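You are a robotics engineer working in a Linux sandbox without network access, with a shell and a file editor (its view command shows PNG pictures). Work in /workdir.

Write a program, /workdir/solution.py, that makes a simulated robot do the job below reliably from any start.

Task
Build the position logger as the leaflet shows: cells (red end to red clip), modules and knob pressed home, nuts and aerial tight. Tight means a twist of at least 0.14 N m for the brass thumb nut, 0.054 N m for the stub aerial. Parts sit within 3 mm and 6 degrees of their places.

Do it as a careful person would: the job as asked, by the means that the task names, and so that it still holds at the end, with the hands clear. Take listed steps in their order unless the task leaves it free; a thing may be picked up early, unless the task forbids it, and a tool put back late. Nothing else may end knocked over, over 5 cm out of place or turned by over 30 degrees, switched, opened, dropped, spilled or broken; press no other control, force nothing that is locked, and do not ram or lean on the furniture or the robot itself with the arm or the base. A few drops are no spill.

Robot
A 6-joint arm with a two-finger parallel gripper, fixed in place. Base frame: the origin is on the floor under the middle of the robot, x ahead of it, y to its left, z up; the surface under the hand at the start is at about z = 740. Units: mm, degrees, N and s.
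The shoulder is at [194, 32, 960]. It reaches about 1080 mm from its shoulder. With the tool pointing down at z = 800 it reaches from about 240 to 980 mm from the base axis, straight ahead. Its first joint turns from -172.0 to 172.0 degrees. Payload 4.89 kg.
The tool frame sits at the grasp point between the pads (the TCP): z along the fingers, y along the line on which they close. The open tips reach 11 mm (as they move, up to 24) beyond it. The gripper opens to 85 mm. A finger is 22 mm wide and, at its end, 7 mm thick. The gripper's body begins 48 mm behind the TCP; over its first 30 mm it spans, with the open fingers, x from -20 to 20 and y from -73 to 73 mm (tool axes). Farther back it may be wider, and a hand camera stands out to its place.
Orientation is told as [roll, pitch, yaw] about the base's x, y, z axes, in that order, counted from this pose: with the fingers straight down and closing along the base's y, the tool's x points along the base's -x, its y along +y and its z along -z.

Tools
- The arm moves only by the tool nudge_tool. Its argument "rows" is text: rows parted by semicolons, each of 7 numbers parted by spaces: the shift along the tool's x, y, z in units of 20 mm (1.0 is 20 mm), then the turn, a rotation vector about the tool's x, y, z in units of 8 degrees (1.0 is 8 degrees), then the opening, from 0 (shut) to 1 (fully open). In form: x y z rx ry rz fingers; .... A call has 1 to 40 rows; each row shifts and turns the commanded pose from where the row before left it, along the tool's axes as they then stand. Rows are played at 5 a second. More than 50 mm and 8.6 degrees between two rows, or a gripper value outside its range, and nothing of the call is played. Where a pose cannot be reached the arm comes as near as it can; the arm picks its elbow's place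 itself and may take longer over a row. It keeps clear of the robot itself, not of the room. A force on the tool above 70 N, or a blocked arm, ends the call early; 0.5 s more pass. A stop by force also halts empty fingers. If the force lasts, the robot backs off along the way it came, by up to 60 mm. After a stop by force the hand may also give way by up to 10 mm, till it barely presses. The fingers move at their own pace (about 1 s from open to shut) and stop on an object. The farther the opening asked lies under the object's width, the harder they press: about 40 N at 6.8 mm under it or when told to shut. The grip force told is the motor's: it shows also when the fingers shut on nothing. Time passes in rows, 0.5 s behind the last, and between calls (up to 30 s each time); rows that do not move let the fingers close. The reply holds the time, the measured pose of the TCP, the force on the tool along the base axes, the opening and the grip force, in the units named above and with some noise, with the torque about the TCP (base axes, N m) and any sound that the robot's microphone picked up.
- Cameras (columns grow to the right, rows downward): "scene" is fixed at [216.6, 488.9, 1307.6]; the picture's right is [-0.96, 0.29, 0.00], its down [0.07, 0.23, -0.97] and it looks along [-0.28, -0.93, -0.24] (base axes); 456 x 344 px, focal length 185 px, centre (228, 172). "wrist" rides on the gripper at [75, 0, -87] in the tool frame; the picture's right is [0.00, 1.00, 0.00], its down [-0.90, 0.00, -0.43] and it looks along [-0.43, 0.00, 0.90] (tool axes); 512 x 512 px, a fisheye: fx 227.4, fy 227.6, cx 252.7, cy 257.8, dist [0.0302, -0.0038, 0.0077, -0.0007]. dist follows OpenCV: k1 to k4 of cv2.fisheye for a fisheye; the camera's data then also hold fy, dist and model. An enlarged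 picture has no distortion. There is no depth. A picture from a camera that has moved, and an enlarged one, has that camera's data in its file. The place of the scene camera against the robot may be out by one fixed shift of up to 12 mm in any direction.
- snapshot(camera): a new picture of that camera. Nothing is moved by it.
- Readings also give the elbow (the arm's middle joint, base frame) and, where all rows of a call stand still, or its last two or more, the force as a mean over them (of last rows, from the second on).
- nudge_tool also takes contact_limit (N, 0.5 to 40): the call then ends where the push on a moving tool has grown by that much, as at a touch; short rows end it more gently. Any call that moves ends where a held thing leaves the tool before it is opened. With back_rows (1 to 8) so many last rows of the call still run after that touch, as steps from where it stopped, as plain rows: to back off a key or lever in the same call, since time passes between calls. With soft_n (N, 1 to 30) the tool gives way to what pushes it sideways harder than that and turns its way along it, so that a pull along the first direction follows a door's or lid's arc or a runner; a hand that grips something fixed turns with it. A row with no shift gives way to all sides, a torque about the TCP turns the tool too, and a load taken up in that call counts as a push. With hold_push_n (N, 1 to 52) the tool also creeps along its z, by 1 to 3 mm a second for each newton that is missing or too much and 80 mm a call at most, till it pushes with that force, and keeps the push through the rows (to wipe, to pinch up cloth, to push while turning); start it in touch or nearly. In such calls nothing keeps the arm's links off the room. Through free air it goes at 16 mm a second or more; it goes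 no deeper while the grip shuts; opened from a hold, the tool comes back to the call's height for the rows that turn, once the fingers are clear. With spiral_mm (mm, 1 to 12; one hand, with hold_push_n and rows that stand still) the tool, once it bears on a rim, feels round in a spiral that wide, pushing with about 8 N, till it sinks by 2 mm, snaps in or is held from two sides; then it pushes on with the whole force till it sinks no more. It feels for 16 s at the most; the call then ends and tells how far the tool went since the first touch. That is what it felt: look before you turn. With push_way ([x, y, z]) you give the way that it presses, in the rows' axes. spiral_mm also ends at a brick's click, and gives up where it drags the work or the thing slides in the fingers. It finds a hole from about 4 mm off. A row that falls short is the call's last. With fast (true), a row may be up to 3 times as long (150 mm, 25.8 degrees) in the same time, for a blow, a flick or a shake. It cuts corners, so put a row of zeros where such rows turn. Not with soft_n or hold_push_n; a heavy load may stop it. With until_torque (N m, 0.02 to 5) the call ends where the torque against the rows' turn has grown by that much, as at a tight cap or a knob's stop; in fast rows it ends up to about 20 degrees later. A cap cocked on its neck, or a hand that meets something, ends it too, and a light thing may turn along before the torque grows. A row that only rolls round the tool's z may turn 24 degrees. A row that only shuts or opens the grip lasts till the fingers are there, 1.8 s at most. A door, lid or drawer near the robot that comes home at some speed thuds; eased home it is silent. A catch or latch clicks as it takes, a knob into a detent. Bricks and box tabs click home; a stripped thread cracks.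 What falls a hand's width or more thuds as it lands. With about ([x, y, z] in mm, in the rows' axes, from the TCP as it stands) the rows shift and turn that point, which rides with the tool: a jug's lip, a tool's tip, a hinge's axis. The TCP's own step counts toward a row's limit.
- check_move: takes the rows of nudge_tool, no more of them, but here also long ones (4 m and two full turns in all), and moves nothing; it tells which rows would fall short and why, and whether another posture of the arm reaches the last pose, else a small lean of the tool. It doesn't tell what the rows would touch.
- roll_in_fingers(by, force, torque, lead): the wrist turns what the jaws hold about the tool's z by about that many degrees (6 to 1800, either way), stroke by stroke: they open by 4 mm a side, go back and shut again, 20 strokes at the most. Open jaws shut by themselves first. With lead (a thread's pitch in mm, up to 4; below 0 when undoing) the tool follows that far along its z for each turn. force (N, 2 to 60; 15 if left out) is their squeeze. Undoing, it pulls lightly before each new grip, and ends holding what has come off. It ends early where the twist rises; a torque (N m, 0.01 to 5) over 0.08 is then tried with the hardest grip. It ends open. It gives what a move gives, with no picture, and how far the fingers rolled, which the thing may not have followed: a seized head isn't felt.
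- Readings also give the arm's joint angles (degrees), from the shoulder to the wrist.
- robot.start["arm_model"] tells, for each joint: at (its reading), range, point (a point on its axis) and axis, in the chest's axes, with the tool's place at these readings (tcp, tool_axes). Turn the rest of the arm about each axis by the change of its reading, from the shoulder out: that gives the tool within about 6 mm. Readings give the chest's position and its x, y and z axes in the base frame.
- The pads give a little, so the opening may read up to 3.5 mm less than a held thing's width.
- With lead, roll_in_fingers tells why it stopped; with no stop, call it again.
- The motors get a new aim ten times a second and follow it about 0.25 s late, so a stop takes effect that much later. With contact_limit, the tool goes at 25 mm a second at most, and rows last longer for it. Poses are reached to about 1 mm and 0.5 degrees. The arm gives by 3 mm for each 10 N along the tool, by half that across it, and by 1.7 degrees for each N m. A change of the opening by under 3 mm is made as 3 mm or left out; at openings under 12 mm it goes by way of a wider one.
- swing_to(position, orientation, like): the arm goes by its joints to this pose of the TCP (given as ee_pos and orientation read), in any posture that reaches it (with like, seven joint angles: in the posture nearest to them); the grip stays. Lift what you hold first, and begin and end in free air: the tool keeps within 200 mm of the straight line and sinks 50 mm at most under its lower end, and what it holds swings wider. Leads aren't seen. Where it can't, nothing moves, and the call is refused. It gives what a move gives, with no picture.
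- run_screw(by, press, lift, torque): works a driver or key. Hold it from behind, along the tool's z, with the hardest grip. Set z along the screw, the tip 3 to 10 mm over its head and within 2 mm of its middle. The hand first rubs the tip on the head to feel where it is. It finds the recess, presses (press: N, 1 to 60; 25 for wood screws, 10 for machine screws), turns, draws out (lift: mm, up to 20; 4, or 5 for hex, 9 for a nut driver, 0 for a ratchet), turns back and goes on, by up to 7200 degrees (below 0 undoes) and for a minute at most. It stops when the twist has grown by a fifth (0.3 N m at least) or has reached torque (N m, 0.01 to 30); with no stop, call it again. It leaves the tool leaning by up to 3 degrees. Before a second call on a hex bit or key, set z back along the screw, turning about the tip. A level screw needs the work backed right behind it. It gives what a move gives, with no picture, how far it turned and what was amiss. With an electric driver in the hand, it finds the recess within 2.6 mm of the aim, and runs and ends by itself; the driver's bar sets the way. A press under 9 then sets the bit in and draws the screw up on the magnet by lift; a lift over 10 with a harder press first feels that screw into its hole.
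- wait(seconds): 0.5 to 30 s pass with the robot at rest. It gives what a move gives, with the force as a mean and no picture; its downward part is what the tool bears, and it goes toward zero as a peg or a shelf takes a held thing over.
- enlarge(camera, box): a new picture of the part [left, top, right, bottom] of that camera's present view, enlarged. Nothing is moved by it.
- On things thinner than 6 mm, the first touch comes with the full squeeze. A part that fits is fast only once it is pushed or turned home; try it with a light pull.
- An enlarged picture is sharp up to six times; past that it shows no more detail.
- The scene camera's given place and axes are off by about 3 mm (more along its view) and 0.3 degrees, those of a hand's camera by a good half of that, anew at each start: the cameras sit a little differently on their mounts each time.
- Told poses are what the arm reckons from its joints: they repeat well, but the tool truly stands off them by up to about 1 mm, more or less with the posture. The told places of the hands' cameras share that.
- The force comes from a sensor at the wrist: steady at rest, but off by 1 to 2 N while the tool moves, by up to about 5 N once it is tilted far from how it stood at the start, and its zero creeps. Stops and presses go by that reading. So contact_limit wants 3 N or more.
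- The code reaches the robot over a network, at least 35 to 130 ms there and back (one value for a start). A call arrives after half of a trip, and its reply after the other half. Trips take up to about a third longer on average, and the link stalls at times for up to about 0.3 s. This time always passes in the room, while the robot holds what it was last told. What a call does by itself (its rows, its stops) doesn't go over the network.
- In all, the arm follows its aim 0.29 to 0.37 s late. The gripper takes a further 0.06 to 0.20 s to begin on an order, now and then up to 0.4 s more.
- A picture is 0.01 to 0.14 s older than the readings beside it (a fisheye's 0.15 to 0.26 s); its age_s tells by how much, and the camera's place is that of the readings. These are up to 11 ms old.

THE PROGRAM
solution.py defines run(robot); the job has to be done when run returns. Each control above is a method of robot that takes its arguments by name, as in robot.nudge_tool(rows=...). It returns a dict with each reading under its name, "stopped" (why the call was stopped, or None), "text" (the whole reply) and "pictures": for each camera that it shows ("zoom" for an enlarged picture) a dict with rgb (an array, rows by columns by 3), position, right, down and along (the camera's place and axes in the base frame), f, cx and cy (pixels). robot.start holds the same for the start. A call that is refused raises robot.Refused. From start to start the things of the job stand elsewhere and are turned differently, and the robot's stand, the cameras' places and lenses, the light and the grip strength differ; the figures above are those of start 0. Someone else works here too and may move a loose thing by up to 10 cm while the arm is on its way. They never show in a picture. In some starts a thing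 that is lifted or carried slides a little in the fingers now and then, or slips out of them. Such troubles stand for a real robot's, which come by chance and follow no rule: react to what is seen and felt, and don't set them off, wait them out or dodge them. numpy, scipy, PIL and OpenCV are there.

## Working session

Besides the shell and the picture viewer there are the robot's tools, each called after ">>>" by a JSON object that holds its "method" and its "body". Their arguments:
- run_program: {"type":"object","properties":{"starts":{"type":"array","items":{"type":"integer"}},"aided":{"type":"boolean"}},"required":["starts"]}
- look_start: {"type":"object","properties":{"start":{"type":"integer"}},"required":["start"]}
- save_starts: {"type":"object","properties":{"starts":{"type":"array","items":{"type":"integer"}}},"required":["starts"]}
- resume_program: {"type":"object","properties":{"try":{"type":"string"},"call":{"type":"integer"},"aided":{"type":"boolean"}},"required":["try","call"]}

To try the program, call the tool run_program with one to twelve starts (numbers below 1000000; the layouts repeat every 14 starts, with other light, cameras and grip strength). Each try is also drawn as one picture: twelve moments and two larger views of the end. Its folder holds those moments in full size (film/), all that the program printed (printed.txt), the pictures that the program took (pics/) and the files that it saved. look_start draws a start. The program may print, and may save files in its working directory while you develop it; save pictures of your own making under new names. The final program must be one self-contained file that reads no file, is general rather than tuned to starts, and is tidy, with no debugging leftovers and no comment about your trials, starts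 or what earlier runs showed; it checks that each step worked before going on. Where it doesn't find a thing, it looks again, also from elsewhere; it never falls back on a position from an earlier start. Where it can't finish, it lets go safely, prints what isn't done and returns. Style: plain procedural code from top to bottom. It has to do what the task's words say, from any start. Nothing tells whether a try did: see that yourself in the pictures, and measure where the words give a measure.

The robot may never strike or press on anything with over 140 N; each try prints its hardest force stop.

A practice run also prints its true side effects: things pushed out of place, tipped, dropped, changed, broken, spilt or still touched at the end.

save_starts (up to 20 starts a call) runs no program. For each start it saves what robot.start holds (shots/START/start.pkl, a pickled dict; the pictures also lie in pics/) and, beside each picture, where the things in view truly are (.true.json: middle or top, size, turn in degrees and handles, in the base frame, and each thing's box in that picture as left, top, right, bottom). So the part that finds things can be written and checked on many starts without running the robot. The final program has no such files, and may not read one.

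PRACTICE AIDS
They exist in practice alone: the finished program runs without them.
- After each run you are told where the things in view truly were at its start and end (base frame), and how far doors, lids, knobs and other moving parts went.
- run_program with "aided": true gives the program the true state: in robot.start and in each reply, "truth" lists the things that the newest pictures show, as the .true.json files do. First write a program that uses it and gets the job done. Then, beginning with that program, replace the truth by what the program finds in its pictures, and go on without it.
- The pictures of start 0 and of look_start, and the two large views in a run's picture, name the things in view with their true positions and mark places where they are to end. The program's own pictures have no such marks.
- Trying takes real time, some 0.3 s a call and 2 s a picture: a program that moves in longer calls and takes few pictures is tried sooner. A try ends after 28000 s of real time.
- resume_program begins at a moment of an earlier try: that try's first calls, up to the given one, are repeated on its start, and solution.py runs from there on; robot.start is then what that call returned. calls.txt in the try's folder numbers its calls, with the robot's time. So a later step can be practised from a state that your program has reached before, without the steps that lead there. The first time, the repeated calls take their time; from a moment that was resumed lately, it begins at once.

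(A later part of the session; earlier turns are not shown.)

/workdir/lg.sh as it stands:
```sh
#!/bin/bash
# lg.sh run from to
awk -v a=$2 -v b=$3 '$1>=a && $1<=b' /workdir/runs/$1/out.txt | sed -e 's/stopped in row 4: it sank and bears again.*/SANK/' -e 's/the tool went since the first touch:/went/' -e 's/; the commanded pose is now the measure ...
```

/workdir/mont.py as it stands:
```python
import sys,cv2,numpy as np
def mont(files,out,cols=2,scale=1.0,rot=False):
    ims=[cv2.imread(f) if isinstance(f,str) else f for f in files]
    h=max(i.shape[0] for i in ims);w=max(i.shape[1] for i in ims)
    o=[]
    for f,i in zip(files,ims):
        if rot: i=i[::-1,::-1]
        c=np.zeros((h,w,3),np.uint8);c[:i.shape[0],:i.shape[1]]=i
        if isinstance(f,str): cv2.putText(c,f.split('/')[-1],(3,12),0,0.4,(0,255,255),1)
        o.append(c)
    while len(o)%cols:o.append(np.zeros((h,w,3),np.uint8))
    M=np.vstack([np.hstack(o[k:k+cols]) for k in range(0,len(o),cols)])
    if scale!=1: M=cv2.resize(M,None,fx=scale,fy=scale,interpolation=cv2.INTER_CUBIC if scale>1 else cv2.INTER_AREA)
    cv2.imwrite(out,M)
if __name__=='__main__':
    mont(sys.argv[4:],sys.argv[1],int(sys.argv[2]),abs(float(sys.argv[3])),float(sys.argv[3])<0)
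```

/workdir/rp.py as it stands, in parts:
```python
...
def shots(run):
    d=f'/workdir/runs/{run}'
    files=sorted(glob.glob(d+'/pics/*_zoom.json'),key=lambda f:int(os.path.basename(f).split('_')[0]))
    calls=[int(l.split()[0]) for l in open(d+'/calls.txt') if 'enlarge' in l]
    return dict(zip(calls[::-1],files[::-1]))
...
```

>>> {"method": "run_program", "body": {"starts": [8,9,10,11,12,13,14,17]}}

```text
start 8: the program ran to its end; ended at 2588 s after 1429 calls; force stops 0; side effects: none; picture: runs/018_start8/film.png
truly, at the start (base frame, mm): white pillar middle [412.0, -428.0, 762.0], turned 158.0 degrees; white pillar middle [442.0, -450.0, 762.0], turned -96.0 degrees; white pillar middle [433.0, -499.0, 762.0], turned -90.0 degrees; white pillar middle [624.0, -577.0, 762.0], turned 91.0 degrees; clear cover middle [495.0, -195.0, 774.0], turned 0.0 degrees; yellow lithium cell middle [434.0, -340.0, 759.0], turned -90.0 degrees; yellow lithium cell middle [330.0, -367.0, 756.0], turned -166.0 degrees; controller module middle [642.0, -701.0, 758.0], turned 25.0 degrees; compass module middle [495.0, -539.0, 757.0], turned 174.0 degrees; receiver module middle [513.0, -594.0, 758.0], turned 126.0 degrees; radio module middle [464.0, -731.0, 747.0], turned 162.0 degrees; charger module middle [332.0, -549.0, 747.0], turned -157.0 degrees; screen module middle [622.0, -643.0, 757.0], turned -5.0 degrees; encoder module middle [588.0, -694.0, 759.0], turned -26.0 degrees; brass thumb nut middle [333.0, -257.0, 750.0], turned -101.0 degrees; brass thumb nut middle [383.0, -457.0, 757.0], turned -90.0 degrees
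truly, at the end (base frame, mm): white pillar middle [610.0, -505.0, 772.0], turned -145.0 degrees; white pillar middle [610.0, -315.0, 772.0], turned -11.0 degrees; white pillar middle [490.0, -505.0, 772.0], turned -48.0 degrees; white pillar middle [490.0, -315.0, 772.0], turned 135.0 degrees; clear cover middle [550.0, -411.0, 796.0], turned -90.0 degrees; yellow lithium cell middle [596.0, -368.0, 771.0], turned -90.0 degrees; yellow lithium cell middle [596.0, -452.0, 771.0], turned -90.0 degrees; controller module middle [553.0, -352.0, 767.0], turned -90.0 degrees; compass module middle [552.0, -401.0, 766.0], turned -90.0 degrees; receiver module middle [552.0, -435.0, 768.0], turned -90.0 degrees; radio module middle [552.0, -471.0, 767.0], turned -90.0 degrees; charger module middle [505.0, -352.0, 767.0], turned -90.0 degrees; screen module middle [504.0, -402.0, 767.0], turned -90.0 degrees; encoder module middle [504.0, -455.0, 779.0], turned -89.0 degrees; brass thumb nut middle [491.0, -315.0, 793.0], turned -19.0 degrees; brass thumb nut middle [611.0, -316.0, 793.0], turned -63.0 degrees
Trying again: the fingers did not close on the part
The position logger is built.

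start 9: the program ran to its end; ended at 2549 s after 1430 calls; force stops 0; side effects: none; picture: runs/018_start9/film.png
truly, at the start (base frame, mm): white pillar middle [505.0, -386.0, 762.0], turned -167.0 degrees; white pillar middle [436.0, -424.0, 752.0], turned 69.0 degrees; white pillar middle [519.0, -433.0, 762.0], turned -80.0 degrees; white pillar middle [771.0, -601.0, 752.0], turned -37.0 degrees; clear cover middle [595.0, -195.0, 774.0], turned 0.0 degrees; yellow lithium cell middle [534.0, -340.0, 759.0], turned -90.0 degrees; yellow lithium cell middle [450.0, -316.0, 759.0], turned 55.0 degrees; controller module middle [683.0, -754.0, 748.0], turned -107.0 degrees; compass module middle [416.0, -594.0, 747.0], turned 35.0 degrees; receiver module middle [562.0, -594.0, 758.0], turned -86.0 degrees; radio module middle [763.0, -706.0, 747.0], turned 27.0 degrees; charger module middle [706.0, -611.0, 757.0], turned -44.0 degrees; screen module middle [594.0, -685.0, 757.0], turned 102.0 degrees; encoder module middle [525.0, -666.0, 759.0], turned 93.0 degrees; brass thumb nut middle [430.0, -457.0, 749.0], turned 112.0 degrees; brass thumb nut middle [483.0, -457.0, 757.0], turned -90.0 degrees
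truly, at the end (base frame, mm): white pillar middle [710.0, -504.0, 772.0], turned -107.0 degrees; white pillar middle [589.0, -504.0, 772.0], turned 119.0 degrees; white pillar middle [709.0, -314.0, 772.0], turned -8.0 degrees; white pillar middle [589.0, -315.0, 772.0], turned -127.0 degrees; clear cover middle [650.0, -410.0, 796.0], turned -90.0 degrees; yellow lithium cell middle [695.0, -368.0, 771.0], turned -90.0 degrees; yellow lithium cell middle [695.0, -452.0, 771.0], turned -90.0 degrees; controller module middle [651.0, -352.0, 767.0], turned -90.0 degrees; compass module middle [651.0, -400.0, 767.0], turned -89.0 degrees; receiver module middle [651.0, -434.0, 768.0], turned -90.0 degrees; radio module middle [651.0, -471.0, 767.0], turned -90.0 degrees; charger module middle [603.0, -352.0, 767.0], turned -90.0 degrees; screen module middle [603.0, -402.0, 766.0], turned -90.0 degrees; encoder module middle [603.0, -455.0, 779.0], turned -88.0 degrees; brass thumb nut middle [589.0, -315.0, 793.0], turned -155.0 degrees; brass thumb nut middle [709.0, -505.0, 793.0], turned -78.0 degrees
Trying again: the fingers did not close on the part
The position logger is built.

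start 10: the program ran to its end; ended at 2606 s after 1516 calls; force stops 0; side effects: none; picture: runs/018_start10/film.png
truly, at the start (base frame, mm): white pillar middle [428.0, -497.0, 745.0], turned 93.0 degrees; white pillar middle [512.0, -436.0, 762.0], turned -112.0 degrees; white pillar middle [556.0, -424.0, 762.0], turned 142.0 degrees; white pillar middle [431.0, -571.0, 752.0], turned 72.0 degrees; clear cover middle [595.0, -195.0, 774.0], turned 0.0 degrees; yellow lithium cell middle [534.0, -340.0, 759.0], turned -90.0 degrees; yellow lithium cell middle [454.0, -318.0, 759.0], turned -75.0 degrees; controller module middle [762.0, -673.0, 748.0], turned -32.0 degrees; compass module middle [740.0, -616.0, 757.0], turned -113.0 degrees; receiver module middle [708.0, -546.0, 758.0], turned -152.0 degrees; radio module middle [578.0, -716.0, 757.0], turned 139.0 degrees; charger module middle [473.0, -715.0, 757.0], turned 163.0 degrees; screen module middle [700.0, -717.0, 757.0], turned -50.0 degrees; encoder module middle [648.0, -653.0, 761.0], turned 135.0 degrees; brass thumb nut middle [436.0, -386.0, 749.0], turned 60.0 degrees; brass thumb nut middle [484.0, -401.0, 757.0], turned 149.0 degrees
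truly, at the end (base frame, mm): white pillar middle [589.0, -505.0, 772.0], turned 174.0 degrees; white pillar middle [710.0, -504.0, 772.0], turned -66.0 degrees; white pillar middle [709.0, -315.0, 772.0], turned 149.0 degrees; white pillar middle [589.0, -315.0, 772.0], turned -153.0 degrees; clear cover middle [649.0, -410.0, 796.0], turned -90.0 degrees; yellow lithium cell middle [695.0, -368.0, 771.0], turned -90.0 degrees; yellow lithium cell middle [695.0, -452.0, 771.0], turned -90.0 degrees; controller module middle [651.0, -352.0, 767.0], turned -90.0 degrees; compass module middle [651.0, -400.0, 766.0], turned -90.0 degrees; receiver module middle [651.0, -434.0, 768.0], turned -89.0 degrees; radio module middle [651.0, -471.0, 767.0], turned -90.0 degrees; charger module middle [604.0, -352.0, 767.0], turned -91.0 degrees; screen module middle [603.0, -402.0, 766.0], turned -90.0 degrees; encoder module middle [603.0, -455.0, 779.0], turned -90.0 degrees; brass thumb nut middle [589.0, -505.0, 793.0], turned 100.0 degrees; brass thumb nut middle [709.0, -505.0, 793.0], turned 174.0 degrees
Trying again: the fingers did not close on the part
Trying again: the part left the fingers
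The position logger is built.

start 11: the program ran to its end; ended at 2511 s after 1408 calls; force stops 0; side effects: none; picture: runs/018_start11/film.png
truly, at the start (base frame, mm): white pillar middle [368.0, -387.0, 762.0], turned -55.0 degrees; white pillar middle [346.0, -500.0, 762.0], turned 10.0 degrees; white pillar middle [406.0, -546.0, 762.0], turned -92.0 degrees; white pillar middle [618.0, -645.0, 762.0], turned -42.0 degrees; clear cover middle [495.0, -295.0, 774.0], turned 0.0 degrees; yellow lithium cell middle [434.0, -440.0, 759.0], turned -90.0 degrees; yellow lithium cell middle [388.0, -440.0, 759.0], turned 90.0 degrees; controller module middle [433.0, -849.0, 748.0], turned 22.0 degrees; compass module middle [673.0, -687.0, 747.0], turned 56.0 degrees; receiver module middle [383.0, -729.0, 758.0], turned -93.0 degrees; radio module middle [387.0, -803.0, 757.0], turned -22.0 degrees; charger module middle [321.0, -679.0, 747.0], turned 7.0 degrees; screen module middle [659.0, -757.0, 747.0], turned 176.0 degrees; encoder module middle [634.0, -807.0, 759.0], turned 107.0 degrees; brass thumb nut middle [439.0, -572.0, 757.0], turned 121.0 degrees; brass thumb nut middle [335.0, -568.0, 749.0], turned 76.0 degrees
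truly, at the end (base frame, mm): white pillar middle [490.0, -414.0, 772.0], turned -16.0 degrees; white pillar middle [489.0, -604.0, 772.0], turned 77.0 degrees; white pillar middle [610.0, -414.0, 772.0], turned -63.0 degrees; white pillar middle [609.0, -604.0, 772.0], turned 1.0 degrees; clear cover middle [550.0, -510.0, 796.0], turned -90.0 degrees; yellow lithium cell middle [596.0, -467.0, 771.0], turned -90.0 degrees; yellow lithium cell middle [596.0, -551.0, 771.0], turned -90.0 degrees; controller module middle [552.0, -451.0, 767.0], turned -90.0 degrees; compass module middle [552.0, -500.0, 766.0], turned -90.0 degrees; receiver module middle [552.0, -534.0, 768.0], turned -90.0 degrees; radio module middle [551.0, -571.0, 767.0], turned -90.0 degrees; charger module middle [504.0, -451.0, 767.0], turned -90.0 degrees; screen module middle [504.0, -501.0, 766.0], turned -90.0 degrees; encoder module middle [504.0, -554.0, 779.0], turned -90.0 degrees; brass thumb nut middle [610.0, -415.0, 793.0], turned 148.0 degrees; brass thumb nut middle [490.0, -414.0, 793.0], turned 130.0 degrees
Trying again: the part left the fingers
The position logger is built.

start 12: the program ran to its end; ended at 3682 s after 1940 calls; force stops 0; side effects: none; picture: runs/018_start12/film.png
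truly, at the start (base frame, mm): white pillar middle [66.0, 709.0, 762.0], turned -145.0 degrees; white pillar middle [99.0, 643.0, 745.0], turned -45.0 degrees; white pillar middle [279.0, 557.0, 762.0], turned 3.0 degrees; white pillar middle [366.0, 416.0, 762.0], turned 72.0 degrees; clear cover middle [134.0, 849.0, 774.0], turned 45.0 degrees; yellow lithium cell middle [194.0, 703.0, 759.0], turned -45.0 degrees; yellow lithium cell middle [161.0, 670.0, 759.0], turned 135.0 degrees; controller module middle [481.0, 435.0, 752.0], turned -20.0 degrees; compass module middle [499.0, 734.0, 747.0], turned -145.0 degrees; receiver module middle [443.0, 638.0, 758.0], turned -17.0 degrees; radio module middle [577.0, 515.0, 747.0], turned -116.0 degrees; charger module middle [536.0, 676.0, 747.0], turned 159.0 degrees; screen module middle [454.0, 530.0, 757.0], turned -59.0 degrees; encoder module middle [423.0, 470.0, 759.0], turned -99.0 degrees; brass thumb nut middle [173.0, 604.0, 757.0], turned 57.0 degrees; brass thumb nut middle [129.0, 629.0, 749.0], turned -133.0 degrees
truly, at the end (base frame, mm): white pillar middle [316.0, 622.0, 779.0], turned 138.0 degrees; white pillar middle [409.0, 699.0, 772.0], turned 129.0 degrees; white pillar middle [288.0, 845.0, 778.0], turned -122.0 degrees; white pillar middle [196.0, 768.0, 785.0], turned 35.0 degrees; clear cover middle [304.0, 734.0, 803.0], turned -51.0 degrees; yellow lithium cell middle [311.0, 795.0, 776.0], turned -50.0 degrees; yellow lithium cell middle [365.0, 730.0, 773.0], turned -50.0 degrees; controller module middle [267.0, 780.0, 776.0], turned -51.0 degrees; compass module middle [297.0, 743.0, 774.0], turned -51.0 degrees; receiver module middle [319.0, 716.0, 774.0], turned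 -50.0 degrees; radio module middle [343.0, 688.0, 772.0], turned -50.0 degrees; charger module middle [230.0, 749.0, 779.0], turned -51.0 degrees; screen module middle [262.0, 711.0, 777.0], turned -51.0 degrees; encoder module middle [296.0, 670.0, 788.0], turned -50.0 degrees; brass thumb nut middle [411.0, 699.0, 794.0], turned -11.0 degrees; brass thumb nut middle [120.0, 722.0, 757.0], turned 121.0 degrees
Trying again: the nut did not enter its seat
Trying again: the part left the fingers
Trying again: the part left the fingers
Trying again: the nut did not enter its seat
Trying again: the nut did not enter its seat
Trying again: the nut did not enter its seat
Trying again: the nut did not come tight
Trying again: the nut did not enter its seat
Trying again: the nut did not enter its seat
Trying again: the nut did not enter its seat
Trying again: the nut did not enter its seat
Trying again: the nut did not enter its seat
Not done: nut, aerial, knob

start 13: the program ran to its end; ended at 2755 s after 1507 calls; force stops 0; side effects: none; picture: runs/018_start13/film.png
truly, at the start (base frame, mm): white pillar middle [444.0, -441.0, 762.0], turned -72.0 degrees; white pillar middle [445.0, -329.0, 762.0], turned -150.0 degrees; white pillar middle [370.0, -214.0, 762.0], turned -39.0 degrees; white pillar middle [395.0, -566.0, 762.0], turned -108.0 degrees; clear cover middle [495.0, -145.0, 774.0], turned 0.0 degrees; yellow lithium cell middle [433.0, -267.0, 759.0], turned 104.0 degrees; yellow lithium cell middle [388.0, -290.0, 759.0], turned 90.0 degrees; controller module middle [628.0, -600.0, 758.0], turned 109.0 degrees; compass module middle [657.0, -485.0, 747.0], turned -17.0 degrees; receiver module middle [363.0, -665.0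, 758.0], turned -106.0 degrees; radio module middle [503.0, -679.0, 750.0], turned 64.0 degrees; charger module middle [458.0, -515.0, 757.0], turned 138.0 degrees; screen module middle [569.0, -640.0, 757.0], turned 175.0 degrees; encoder module middle [426.0, -659.0, 759.0], turned 121.0 degrees; brass thumb nut middle [383.0, -365.0, 757.0], turned -90.0 degrees; brass thumb nut middle [413.0, -445.0, 757.0], turned 169.0 degrees
truly, at the end (base frame, mm): white pillar middle [609.0, -455.0, 772.0], turned 18.0 degrees; white pillar middle [610.0, -264.0, 772.0], turned -69.0 degrees; white pillar middle [489.0, -455.0, 772.0], turned -23.0 degrees; white pillar middle [489.0, -264.0, 772.0], turned -78.0 degrees; clear cover middle [549.0, -359.0, 796.0], turned -90.0 degrees; yellow lithium cell middle [596.0, -317.0, 771.0], turned -90.0 degrees; yellow lithium cell middle [595.0, -401.0, 771.0], turned -90.0 degrees; controller module middle [552.0, -301.0, 767.0], turned -90.0 degrees; compass module middle [551.0, -349.0, 766.0], turned -90.0 degrees; receiver module middle [551.0, -383.0, 768.0], turned -90.0 degrees; radio module middle [551.0, -421.0, 767.0], turned -90.0 degrees; charger module middle [504.0, -301.0, 767.0], turned -90.0 degrees; screen module middle [503.0, -351.0, 766.0], turned -90.0 degrees; encoder module middle [503.0, -404.0, 779.0], turned -90.0 degrees; brass thumb nut middle [609.0, -454.0, 793.0], turned -65.0 degrees; brass thumb nut middle [610.0, -264.0, 793.0], turned 116.0 degrees
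The position logger is built.

start 14: the program ran to its end; ended at 2668 s after 1436 calls; force stops 0; side effects: none; picture: runs/018_start14/film.png
truly, at the start (base frame, mm): white pillar middle [459.0, -579.0, 762.0], turned 53.0 degrees; white pillar middle [406.0, -520.0, 762.0], turned 140.0 degrees; white pillar middle [347.0, -558.0, 762.0], turned -159.0 degrees; white pillar middle [469.0, -718.0, 762.0], turned -96.0 degrees; clear cover middle [495.0, -295.0, 774.0], turned 0.0 degrees; yellow lithium cell middle [434.0, -440.0, 759.0], turned -90.0 degrees; yellow lithium cell middle [366.0, -371.0, 759.0], turned -95.0 degrees; controller module middle [423.0, -850.0, 748.0], turned 93.0 degrees; compass module middle [590.0, -646.0, 757.0], turned 101.0 degrees; receiver module middle [509.0, -674.0, 758.0], turned -11.0 degrees; radio module middle [552.0, -815.0, 757.0], turned 127.0 degrees; charger module middle [636.0, -669.0, 757.0], turned -116.0 degrees; screen module middle [499.0, -764.0, 757.0], turned -149.0 degrees; encoder module middle [504.0, -842.0, 749.0], turned 17.0 degrees; brass thumb nut middle [351.0, -458.0, 757.0], turned 123.0 degrees; brass thumb nut middle [395.0, -485.0, 757.0], turned -178.0 degrees
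truly, at the end (base frame, mm): white pillar middle [611.0, -414.0, 772.0], turned 128.0 degrees; white pillar middle [609.0, -604.0, 772.0], turned -175.0 degrees; white pillar middle [490.0, -604.0, 772.0], turned -101.0 degrees; white pillar middle [490.0, -414.0, 772.0], turned -53.0 degrees; clear cover middle [550.0, -509.0, 796.0], turned -91.0 degrees; yellow lithium cell middle [596.0, -467.0, 771.0], turned -90.0 degrees; yellow lithium cell middle [596.0, -551.0, 771.0], turned -90.0 degrees; controller module middle [552.0, -451.0, 767.0], turned -90.0 degrees; compass module middle [552.0, -499.0, 766.0], turned -90.0 degrees; receiver module middle [552.0, -534.0, 768.0], turned -90.0 degrees; radio module middle [552.0, -571.0, 767.0], turned -90.0 degrees; charger module middle [504.0, -451.0, 767.0], turned -90.0 degrees; screen module middle [504.0, -501.0, 767.0], turned -90.0 degrees; encoder module middle [504.0, -554.0, 779.0], turned -91.0 degrees; brass thumb nut middle [489.0, -604.0, 793.0], turned -135.0 degrees; brass thumb nut middle [610.0, -415.0, 793.0], turned -152.0 degrees
Trying again: the part left the fingers
The position logger is built.

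start 17: the program ran to its end; ended at 2705 s after 1475 calls; force stops 0; side effects: none; picture: runs/018_start17/film.png
truly, at the start (base frame, mm): white pillar middle [339.0, -157.0, 752.0], turned 11.0 degrees; white pillar middle [354.0, -116.0, 762.0], turned -18.0 degrees; white pillar middle [337.0, -243.0, 752.0], turned 117.0 degrees; white pillar middle [592.0, -513.0, 762.0], turned 165.0 degrees; clear cover middle [495.0, -95.0, 774.0], turned 0.0 degrees; yellow lithium cell middle [434.0, -240.0, 759.0], turned -90.0 degrees; yellow lithium cell middle [388.0, -240.0, 759.0], turned 90.0 degrees; controller module middle [571.0, -628.0, 748.0], turned 15.0 degrees; compass module middle [577.0, -445.0, 757.0], turned -136.0 degrees; receiver module middle [658.0, -489.0, 748.0], turned -124.0 degrees; radio module middle [579.0, -574.0, 757.0], turned -125.0 degrees; charger module middle [316.0, -425.0, 747.0], turned -1.0 degrees; screen module middle [655.0, -582.0, 747.0], turned 86.0 degrees; encoder module middle [463.0, -646.0, 749.0], turned -20.0 degrees; brass thumb nut middle [444.0, -323.0, 757.0], turned -62.0 degrees; brass thumb nut middle [325.0, -213.0, 750.0], turned 93.0 degrees
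truly, at the end (base frame, mm): white pillar middle [490.0, -214.0, 772.0], turned 26.0 degrees; white pillar middle [609.0, -404.0, 772.0], turned 12.0 degrees; white pillar middle [490.0, -404.0, 772.0], turned 109.0 degrees; white pillar middle [610.0, -215.0, 772.0], turned -114.0 degrees; clear cover middle [550.0, -309.0, 796.0], turned -90.0 degrees; yellow lithium cell middle [596.0, -268.0, 771.0], turned -90.0 degrees; yellow lithium cell middle [595.0, -352.0, 771.0], turned -90.0 degrees; controller module middle [552.0, -251.0, 767.0], turned -90.0 degrees; compass module middle [552.0, -300.0, 766.0], turned -90.0 degrees; receiver module middle [552.0, -334.0, 768.0], turned -90.0 degrees; radio module middle [551.0, -370.0, 767.0], turned -90.0 degrees; charger module middle [504.0, -252.0, 767.0], turned -90.0 degrees; screen module middle [504.0, -302.0, 766.0], turned -90.0 degrees; encoder module middle [503.0, -355.0, 779.0], turned -90.0 degrees; brass thumb nut middle [610.0, -215.0, 793.0], turned -48.0 degrees; brass thumb nut middle [490.0, -214.0, 793.0], turned -35.0 degrees
Trying again: the cover is not in its seat
The position logger is built.
```

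```bash
cd /workdir && cp solution.py v/solution_018.py && cp -r src v/src_018; grep -n "STEP" runs/018_start12/out.txt | tail -6; a=$(grep "STEP 13" runs/018_start12/out.txt | cut -d' ' -f1); ./lg.sh 018_start12 $a 1560 200 | grep -v "set down: tilt" | head -120
```

```text
175:950 1333s STEP 12 pillar real 1380 
182:995 1397s STEP 13 cover real 1439 
190:1045 1463s STEP 14 nut real 1517 
203:1093 1683s STEP 15 nut real 1921 
216:1140 1903s STEP 16 nut real 2352 
229:1188 2124s STEP 17 nut real 2826 
995 1397s seated pillar [-0.14 -0.26 -0.63] turned 1.10 edge 0.46 col 1.17 snap False [o067]
995 1397s STEP 13 cover real 1439 
1007 1410s id handle [-237.1 -63.6 773.8] tilt 1 s1899 e0.61 c2.27 lead 8 [o068]
1016 1419s cover twins [(3183, np.float64(0.37)), (-677, np.float64(0.08))] [-7.72 22. -0.24] [o069]
1016 1419s pick lean 0.00 width 14.00 opening 22.00 cost 0.07 grasp [-8. 22. 35.26] 
1025 1432s gap 14.00 F [-1.1, -0.1, -0.1] 
1031 1446s touch [0.54 0.09 0.04] F [-0.7, 0.6, 1.2] gap 14.00 
1032 1448s light [0.54 0.23 0.04] F [-1.1, -0.2, 4.5] gap 14.00 
1045 1463s seated cover [-0.17 0.91 -1.68] turned 1.32 edge 0.32 col 0.53 snap False [o070]
1045 1463s STEP 14 nut real 1517 
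1057 1478s id nut [ 28. -93. 756.9] tilt 1 s722 e0.52 c2.27 lead 89 [o071]
1057 1478s pick lean 0.00 width 19.10 opening 27.10 cost 2.26 grasp [ 0. 0. 28.61] 
1066 1492s gap 20.00 F [-0.2, 0.4, 0.5] 
1070 1497s in hand nut slide 0.69 y 0.22 turn 2.53 edge 0.50 gap 20.00 [o072]
1077 1508s touch [0.04 0.84 5.49] F [-0.4, 0.8, 0.9] gap 19.20 
1078 1510s light [0.04 0.84 5.39] F [0.3, 2.4, 7.6] gap 19.20 
1079 1512s unload [0.11 0.77 5.39] F [-0.4, 0.2, 3.0] gap 19.20 
1080 1576s roll [-95.4 59.72 818.3 ] 29.30 ['fingers rolled: 1050.0'] 
1081 1639s roll [-95.61 59.79 816.4 ] 29.30 ['fingers rolled: 900.0'] 
1082 1673s roll [-95.47 59.79 816.2 ] 29.30 ['fingers rolled: 202.0', 'stopped: the twist at the wrist rose to the torque asked for'] 
1093 1683s seated nut [-0.57 0.02 -0.32] turned 0.84 edge 0.52 col 2.13 snap False [o073]
1093 1683s STEP 15 nut real 1921 
1105 1699s id nut [ -15.1 -201.2 757. ] tilt 0 s678 e0.51 c2.11 lead 111 [o074]
1105 1699s pick lean 0.00 width 19.10 opening 27.10 cost 1.40 grasp [ 0. 0. 28.61] 
1113 1710s gap 20.40 F [-0.1, 0.1, 0.9] 
1117 1715s in hand nut slide 1.02 y 0.38 turn 2.37 edge 0.45 gap 20.40 [o075]
1124 1726s touch [0.46 0.22 4.89] F [-0.7, -0.1, 1.2] gap 19.20 
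1125 1727s light [0.46 0.22 4.89] F [-2.0, -1.7, 8.6] gap 19.20 
1126 1730s unload [0.46 0.22 4.89] F [-0.6, -0.3, 0.5] gap 19.20 
1127 1794s roll [ 95.09 59.02 817.8 ] 29.30 ['fingers rolled: 1060.0'] 
1128 1857s roll [ 94.88 59.94 815.3 ] 29.30 ['fingers rolled: 900.0'] 
1129 1891s roll [ 95.02 59.52 815.1 ] 29.30 ['fingers rolled: 202.0', 'stopped: the twist at the wrist rose to the torque asked for'] 
1140 1903s seated nut [-0.1 -0.38 -0.17] turned 2.17 edge 0.54 col 2.10 snap False [o076]
1140 1903s STEP 16 nut real 2352 
1152 1918s id nut [ 275.1 -232.7 746.9] tilt 0 s692 e0.55 c2.00 lead 140 [o077]
1152 1918s pick lean 0.00 width 19.10 opening 27.10 cost 1.54 grasp [ 0. 0. 28.61] 
1161 1931s gap 18.80 F [-1.3, 0.0, 0.3] 
1165 1937s in hand nut slide 0.79 y 0.35 turn 1.95 edge 0.45 gap 18.80 [o078]
1172 1946s touch [ 0.2 -0.2 5.29] F [-1.1, -0.1, 0.9] gap 18.80 
1173 1948s light [ 0.2 -0.2 5.29] F [-1.9, -1.9, 6.9] gap 18.80 
1174 1950s unload [ 0.2 -0.2 5.29] F [-1.3, -0.3, 0.3] gap 18.80 
1175 2016s roll [ 94.97 -60.55 817.8 ] 29.30 ['fingers rolled: 1060.0'] 
1176 2078s roll [ 95.12 -60.41 815. ] 29.30 ['fingers rolled: 900.0'] 
1177 2113s roll [ 95.19 -60.34 815.2 ] 29.30 ['fingers rolled: 202.0', 'stopped: the twist at the wrist rose to the torque asked for'] 
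1188 2124s seated nut [-0.36 -0.11 -0.22] turned 2.34 edge 0.54 col 2.23 snap False [o079]
1188 2124s STEP 17 nut real 2826 
1200 2139s id nut [ -63.5 -214.2 748.9] tilt 54 s708 e0.51 c2.07 lead 178 [o080]
1200 2139s pick lean 24.32 width 19.10 opening 27.10 cost 3.91 grasp [-11.56 0. 29.51] 
1209 2155s gap 19.20 F [-0.2, -1.8, -0.3] 
1213 2162s in hand nut slide 0.53 y 0.28 turn -1.76 edge 0.44 gap 19.20 [o081]
1214 2168s down 0.48 touch [0.9, -2.4, 0.3] 
1226 2181s id nut [-135.9 -154.1 757.1] tilt 1 s727 e0.53 c2.24 lead 135 [o082]
1226 2181s pick lean 0.00 width 19.10 opening 27.10 cost 1.40 grasp [ 0. 0. 28.61] 
1236 2194s gap 20.40 F [-0.5, 0.4, 0.2] 
1240 2200s in hand nut slide 3.67 y 0.31 turn 3.56 edge 0.33 gap 20.00 [o083]
1247 2210s touch [ 0.06 -0. 11.19] F [-0.2, -0.4, 0.2] gap 20.00 
1248 2215s spiral [ 1.12 -0.5 10.79] F [-0.8, -0.3, 0.8] gap 19.20 went [0.3, -1.1, -0.5] SANK
1252 2219s in hand nut slide 3.31 y 0.30 turn 5.64 edge 0.32 gap 18.80 [o084]
1257 2226s touch [-0.01 -0.35 10.99] F [0.8, -0.5, 0.8] gap 19.20 
1258 2232s spiral [ 0.84 -0.5 10.69] F [-0.4, -0.6, 1.0] gap 18.80 went [0.5, -0.6, -0.2] SANK
1259 2235s TROUBLE the nut did not enter its seat 
1262 2236s !! nudge_tool stopped in row 5: the held thing left the tool ['heard: thud, thud'] [-132.22 -147.28 811.3 ] [0.5, 0.7, 0.1] 0.00 
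1262 2238s TROUBLE the part left the fingers 
1321 2298s id nut [-209.2 -138.1 760.2] tilt 129 s-556 e0.12 c-1.89 lead -556 [o085]
1330 2308s id nut [-112.7 -62.2 759. ] tilt 94 s-535 e0.09 c-1.85 lead -535 [o086]
1339 2316s id nut [-205. -37.4 759.3] tilt 90 s602 e0.41 c2.08 lead 602 [o087]
1339 2316s survey 3 [] 
1348 2326s id nut [-205.1 -37.3 759.3] tilt 90 s606 e0.41 c2.08 lead 156 [o088]
1348 2326s pick lean 7.11 width 19.10 opening 27.10 cost 1.69 grasp [-18.95 0. 11.99] 
1357 2339s gap 18.80 F [-0.8, -0.1, 0.3] 
1361 2344s in hand nut slide 1.23 y -0.16 turn 2.20 edge 0.43 gap 18.80 [o089]
1362 2350s down -0.01 None [-0.4, -1.6, 2.7] 
1374 2363s id nut [-137.1 -156. 758.6] tilt 54 s652 e0.48 c1.97 lead 192 [o090]
1374 2363s pick lean 23.90 width 19.10 opening 27.10 cost 3.25 grasp [-11.06 0. 28.65] 
1383 2376s gap 19.20 F [0.0, 0.5, 0.1] 
1387 2382s in hand nut slide -0.48 y 0.35 turn -12.01 edge 0.52 gap 19.20 [o091]
1390 2384s in hand nut slide -0.60 y 0.43 turn 0.65 edge 0.51 gap 19.20 [o092]
1391 2386s down -0.18 None [-0.8, 1.6, 1.2] 
1403 2399s id nut [-134.9 -156.6 756.8] tilt 1 s721 e0.53 c2.24 lead 128 [o093]
1403 2399s pick lean 0.00 width 19.10 opening 27.10 cost 1.40 grasp [ 0. 0. 28.61] 
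1413 2413s gap 20.40 F [-0.9, 0.1, 0.6] 
1414 2413s !! nudge_tool stopped in row 3: the held thing left the tool [] [-134.33 -156.76 788.2 ] [-0.3, 0.1, 1.8] 0.00 
1414 2414s TROUBLE the part left the fingers 
1474 2478s id nut [-196.8 -138.3 758.4] tilt 129 s-529 e0.10 c-1.48 lead -529 [o094]
1483 2488s id nut [-112.2 -75.6 762.2] tilt 118 s-480 e0.11 c-1.62 lead -480 [o095]
1492 2496s id nut [-135. -157.7 757. ] tilt 1 s723 e0.53 c2.22 lead 723 [o096]
1492 2496s survey 3 [] 
1501 2506s id nut [-134.7 -157.6 756.9] tilt 0 s724 e0.53 c2.23 lead 123 [o097]
1501 2506s pick lean 0.00 width 19.10 opening 27.10 cost 1.40 grasp [ 0. 0. 28.61] 
1511 2519s gap 19.20 F [-0.5, -0.8, 0.3] 
1515 2524s in hand nut slide 1.01 y 0.22 turn 2.01 edge 0.46 gap 19.20 [o098]
1521 2532s touch [-0.08 -0.28 8.59] F [0.3, 1.0, 2.2] gap 19.20 
1522 2550s spiral [2.82 0.07 8.29] F [2.4, 1.8, 7.3] gap 19.20 went [2.5, -1.8, -0.1] 
1526 2554s in hand nut slide 1.23 y 0.45 turn 1.70 edge 0.47 gap 19.20 [o099]
1533 2564s touch [-0.71 0.21 8.59] F [0.7, 0.1, 2.1] gap 19.20 
1534 2581s spiral [-1.07 3.11 7.89] F [-2.7, 0.3, 6.4] gap 18.80 went [2.1, 2.2, -0.1] 
1535 2583s TROUBLE the nut did not enter its seat 
1539 2587s in hand nut slide 0.71 y 0.35 turn 1.60 edge 0.45 gap 18.80 [o100]
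1540 2593s down -0.30 None [-0.2, -0.2, 0.2] 
1552 2605s id nut [-135.1 -155.9 756.9] tilt 1 s709 e0.51 c2.23 lead 125 [o101]
1552 2605s pick lean 0.00 width 19.10 opening 27.10 cost 1.40 grasp [ 0. 0. 28.61] 
```

```bash
cd /workdir && cat > shot.py <<'E'
import sys
from rp import *
run=sys.argv[1]; a,b=int(sys.argv[2]),int(sys.argv[3]); n=int(sys.argv[4]) if len(sys.argv)>4 else 12
sh=shots(run); ks=[k for k in sorted(sh) if a<=k<=b][:n]
ims=[]
for k in ks:
    im=cv2.resize(cv2.imread(sh[k][:-5]+'.png'),(400,400)); cv2.putText(im,str(k),(5,20),0,0.7,(0,255,255),2); ims.append(im)
while len(ims)%4: ims.append(ims[0]*0)
cv2.imwrite('/tmp/m.png',np.vstack([np.hstack(ims[i:i+4]) for i in range(0,len(ims),4)]))
E
python shot.py 018_start12 1220 1275 8; sed -n 1240,1266p runs/018_start12/calls.txt
```

```text
1240 2200.0 s enlarge
1241 2201.8 s nudge_tool
1242 2202.9 s nudge_tool
1243 2204.3 s nudge_tool
1244 2205.7 s nudge_tool
1245 2207.1 s nudge_tool
1246 2208.5 s nudge_tool
1247 2209.7 s nudge_tool
1248 2214.8 s nudge_tool
1249 2217.2 s nudge_tool
1250 2217.4 s check_move
1251 2219.2 s nudge_tool
1252 2219.3 s enlarge
1253 2220.7 s nudge_tool
1254 2221.9 s nudge_tool
1255 2223.2 s nudge_tool
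1256 2224.6 s nudge_tool
1257 2225.9 s nudge_tool
1258 2232.2 s nudge_tool
1259 2234.6 s nudge_tool
1260 2236.0 s nudge_tool
1261 2236.2 s check_move
1262 2237.8 s nudge_tool
1263 2239.4 s nudge_tool
1264 2240.7 s nudge_tool
1265 2240.9 s check_move
1266 2243.2 s nudge_tool
```

View /tmp/m.png

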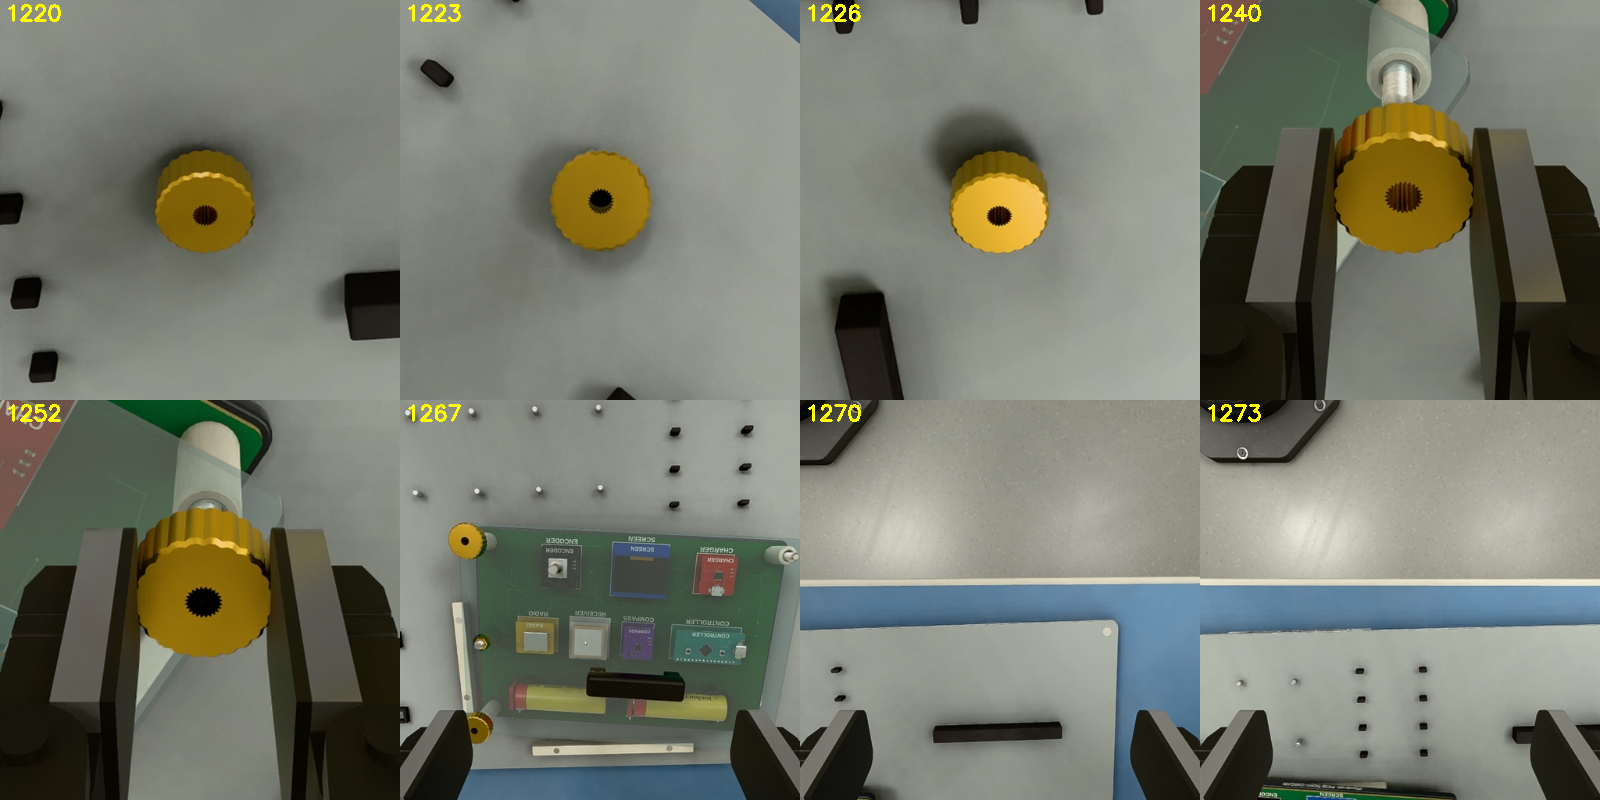

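```bash
cd /workdir && for s in 8 9 10 11 13 14 17; do for c in $(grep TROUBLE runs/018_start$s/out.txt | cut -d' ' -f1); do echo "--- start $s"; ./lg.sh 018_start$s $((c-22)) $((c+95)) 170 | grep -v "set down: tilt" | head -14; done; done; grep -h "spiral" runs/01[58]_start*/out.txt | sed -e 's/.*stopped in row/row/' | grep "^row" | cut -c1-200 | sort | uniq -c; grep -h "!! check\|!! short\|!! off" runs/018_start*/out.txt | cut -c1-200 | head -30
```

```text
--- start 8
1124 1794s seated nut [ 0. 0.41 -0.05] turned 0.80 edge 0.56 col 2.00 snap False [o075]
1124 1794s STEP 16 nut real 2263 
1136 1806s id nut [ 238.6 -218.9 747. ] tilt 1 s671 e0.54 c1.95 lead 96 [o076]
1136 1806s pick lean 0.00 width 19.10 opening 27.10 cost 2.21 grasp [ 0. 0. 28.61] 
1145 1819s gap 0.00 F [-0.4, 0.8, 0.7] 
1145 1819s TROUBLE the fingers did not close on the part 
1157 1832s id nut [ 292.2 -261.1 749.4] tilt 81 s-294 e-0.00 c-0.04 lead 38 [o077]
1214 1883s id nut [ 321.6 -226.5 747.1] tilt 1 s701 e0.58 c1.95 lead 701 [o078]
1214 1883s survey 1 [] 
1223 1892s id nut [ 321.6 -226.8 747.1] tilt 1 s690 e0.56 c1.97 lead 137 [o079]
1223 1892s pick lean 0.00 width 19.10 opening 27.10 cost 1.44 grasp [ 0. 0. 28.61] 
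1230 1901s gap 20.40 F [0.3, 1.5, 0.8] 
1234 1906s in hand nut slide -1.06 y 0.45 turn 1.30 edge 0.49 gap 20.40 [o080]
--- start 9
365 425s seated cell [0.16 0.06 0.1 ] turned 0.79 edge 0.57 col 1.57 snap True [o028]
365 425s STEP 2 radio real 405 
377 436s id radio [295.9 113.2 746.9] tilt 0 s1092 e0.72 c1.50 lead 388 [o029]
377 436s pick lean 30.00 width 22.00 opening 37.57 cost 5.57 grasp [-10.49 0. 29.31] 
386 453s gap 0.00 F [-2.3, 0.6, -1.7] 
386 453s TROUBLE the fingers did not close on the part 
398 467s id radio [293.6 97.6 749.3] tilt 55 s-522 e0.05 c-1.80 lead 9 [o030]
455 518s id radio [270.5 -60.6 761.1] tilt 161 s-179 e0.27 c-0.67 lead -179 [o031]
464 526s id radio [312.2 164.9 746.2] tilt 51 s1393 e0.79 c1.96 lead 1393 [o032]
464 526s survey 2 [] 
473 534s id radio [311.9 164.7 746.5] tilt 51 s1446 e0.79 c1.97 lead 751 [o033]
473 534s pick lean 35.82 width 26.00 opening 34.00 cost 4.18 grasp [ 0. -8.26 30.39] 
--- start 10
351 399s seated cell [ 0.25 -0.02 0.22] turned 1.19 edge 0.57 col 1.60 snap True [o027]
351 399s STEP 2 radio real 388 
363 410s id radio [305.2 -72.2 757.7] tilt 0 s1121 e0.70 c1.52 lead 591 [o028]
363 410s pick lean 0.00 width 22.00 opening 30.00 cost 0.48 grasp [ 0. 0. 27.92] 
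372 424s gap 0.00 F [-0.6, -0.4, 0.0] 
372 424s TROUBLE the fingers did not close on the part 
384 437s id radio [313.9 -67.3 757.7] tilt 111 s-357 e0.18 c-1.72 lead 79 [o029]
441 486s id radio [ 263.6 -117.1 757.2] tilt 0 s1137 e0.73 c1.43 lead 1137 [o030]
441 486s survey 1 [] 
450 495s id radio [ 263.7 -116.9 757.3] tilt 0 s1139 e0.73 c1.44 lead 610 [o031]
450 495s pick lean 0.00 width 22.00 opening 30.00 cost 0.63 grasp [ 0. 0. 31.82] 
457 504s gap 22.00 F [-0.9, -0.9, 0.1] 
461 513s in hand radio slide 0.10 y 0.08 turn -0.06 edge 0.61 gap 22.00 [o032]
466 520s touch [-0.34 0.82 7.24] F [0.1, -0.6, 0.9] gap 22.00 
--- start 10
954 1194s down 0.86 touch [-1.8, -2.4, -0.8] 
966 1209s id pillar [ 211.5 -107.8 761.6] tilt 180 s356 e0.58 c1.55 lead 7 [o063]
966 1209s pick lean 0.00 width 10.50 opening 18.50 cost 0.11 grasp [ 0. 0. 33.3] 
973 1217s gap 10.50 F [-0.3, -0.8, -0.1] 
976 1218s !! nudge_tool stopped in row 9: the held thing left the tool [] [116.26 -69.06 836.46] [-0.3, -0.5, -0.4] 0.00 
976 1221s TROUBLE the part left the fingers 
1035 1273s id pillar [145.8 -81.5 761.5] tilt 180 s344 e0.56 c1.55 lead 344 [o064]
1035 1273s survey 1 [] 
1044 1282s id pillar [145.8 -81.5 761.7] tilt 180 s342 e0.56 c1.56 lead 9 [o065]
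1044 1282s pick lean 0.00 width 10.50 opening 18.50 cost 0.11 grasp [ 0. 0. 33.3] 
1054 1294s gap 10.80 F [-0.3, -0.1, 0.0] 
1063 1306s touch [ 0.17 0.07 33.36] F [-0.1, 0.2, -0.1] gap 10.80 
1064 1311s spiral [-0.43 0.57 0.16] F [0.0, 0.1, -0.2] gap 10.80 went [0.3, 0.5, -32.9] SANK
--- start 11
1183 1991s down -0.17 touch [0.3, 2.2, 3.4] 
1195 2003s id nut [-151.9 -30.6 756.8] tilt 0 s729 e0.53 c2.23 lead 134 [o079]
1195 2003s pick lean 0.00 width 19.10 opening 27.10 cost 1.41 grasp [ 0. 0. 28.61] 
1202 2013s gap 20.40 F [1.2, 1.6, 1.4] 
1205 2014s !! nudge_tool stopped in row 5: the held thing left the tool [] [-141.86 -35.61 816.58] [1.3, 1.8, 0.4] 0.00 
1205 2015s TROUBLE the part left the fingers 
1264 2070s id nut [-148.1 -32.2 756.9] tilt 0 s724 e0.53 c2.25 lead 724 [o080]
1264 2070s survey 1 [] 
1273 2079s id nut [-148.3 -32.3 756.8] tilt 1 s709 e0.51 c2.24 lead 122 [o081]
1273 2079s pick lean 0.00 width 19.10 opening 27.10 cost 1.41 grasp [ 0. 0. 28.61] 
1283 2093s gap 20.40 F [1.6, 1.1, 1.1] 
1287 2099s in hand nut slide 0.27 y 0.35 turn 2.50 edge 0.41 gap 20.40 [o082]
1291 2105s touch [0.24 0. 5.27] F [1.6, 1.7, 0.8] gap 20.40 
1292 2106s light [0.34 0. 5.17] F [0.5, 2.9, 7.9] gap 20.40 
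--- start 14
603 812s seated controller [0.31 0.45 0.18] turned 0.68 edge 0.51 col 2.01 snap True [o044]
603 812s STEP 6 encoder real 861 
615 826s id encoder [332. -45.7 749.1] tilt 109 s1009 e0.53 c1.67 lead 12 [o045]
615 826s pick lean 35.23 width 26.00 opening 32.63 cost 14.44 grasp [26.59 0. 15.17] 
622 837s gap 26.20 F [-0.3, -0.4, 1.0] 
623 839s TROUBLE the part left the fingers 
683 901s id encoder [345.4 -50.1 749.2] tilt 109 s1240 e0.61 c2.01 lead 1240 [o046]
683 901s survey 1 [] 
692 910s id encoder [345.3 -50. 749.2] tilt 109 s1229 e0.59 c2.02 lead 12 [o047]
692 910s pick lean 18.33 width 26.00 opening 34.00 cost 1.44 grasp [-16.44 0. -1.47] 
702 924s gap 25.80 F [0.3, 1.7, 0.6] 
706 929s in hand encoder slide 0.72 y -0.18 turn -0.33 edge 0.54 gap 25.80 [o048]
708 936s down 0.72 touch [0.1, 1.2, 1.7] 
--- start 17
1090 1490s gap 14.00 F [-0.6, 0.7, 1.3] 
1096 1503s touch [ 0.33 0.69 -0.68] F [-0.3, -0.4, 0.5] gap 14.00 
1097 1504s light [-0.07 0.49 -0.78] F [-0.1, -1.1, 4.6] gap 14.00 
1110 1518s seated cover [ 0.47 1.94 -4.65] turned 2.55 edge 0.31 col 0.78 snap False [o074]
1110 1518s TROUBLE the cover is not in its seat 
1121 1530s id handle [ -8.7 22.2 795.2] tilt 1 s1449 e0.63 c1.55 lead 2 [o075]
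1130 1538s cover twins [(-823, np.float64(0.13)), (2507, np.float64(0.31))] [-7.87 22.34 -0.61] [o076]
1139 1547s seated cover [-0.69 0.42 0.95] turned 0.29 edge 0.39 col 0.75 snap False [o077]
1139 1547s STEP 14 nut real 1557 
1151 1561s id nut [ 12.8 -105.9 757.1] tilt 0 s714 e0.54 c2.16 lead 106 [o078]
1151 1561s pick lean 0.00 width 19.10 opening 27.10 cost 2.08 grasp [ 0. 0. 28.61] 
1161 1575s gap 18.70 F [0.0, -0.1, -0.4] 
1165 1580s in hand nut slide 0.28 y -0.31 turn 2.63 edge 0.43 gap 18.70 [o079]
1171 1589s touch [-0.25 0.23 5.27] F [0.0, -0.4, 0.7] gap 18.70 
    186 row 4: it sank and bears again, or is held from two sides; the commanded pose is now the measured o 
232 284s !! check 0 16 would fall short: row 12, 13, 14, 15, 16 (row 12: the arm would meet the robot's body; short by 24.0 mm and 2.0 degrees; another posture of the arm re [ 30. -20. 153. 127. 129. 
239 296s !! check 0 19 would fall short: row 16, 17, 18, 19 (row 16: the arm would meet the robot's body; short by 13.0 mm and 5.0 degrees; no clear posture reaches the last [-133.  -24.  146.   85.  
240 296s !! check 90 19 would fall short: row 16, 17, 18, 19 (row 16: the arm would meet the robot's body; short by 3.0 mm and 1.0 degrees; no clear posture reaches the last  [-133.  -24.  146.   85. 
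241 296s !! check 180 19 would fall short: row 17, 18, 19 (row 17: the arm would meet the robot's body; short by 22.0 mm and 3.0 degrees; no clear posture reaches the last pos [-133.  -24.  146.   85.
```

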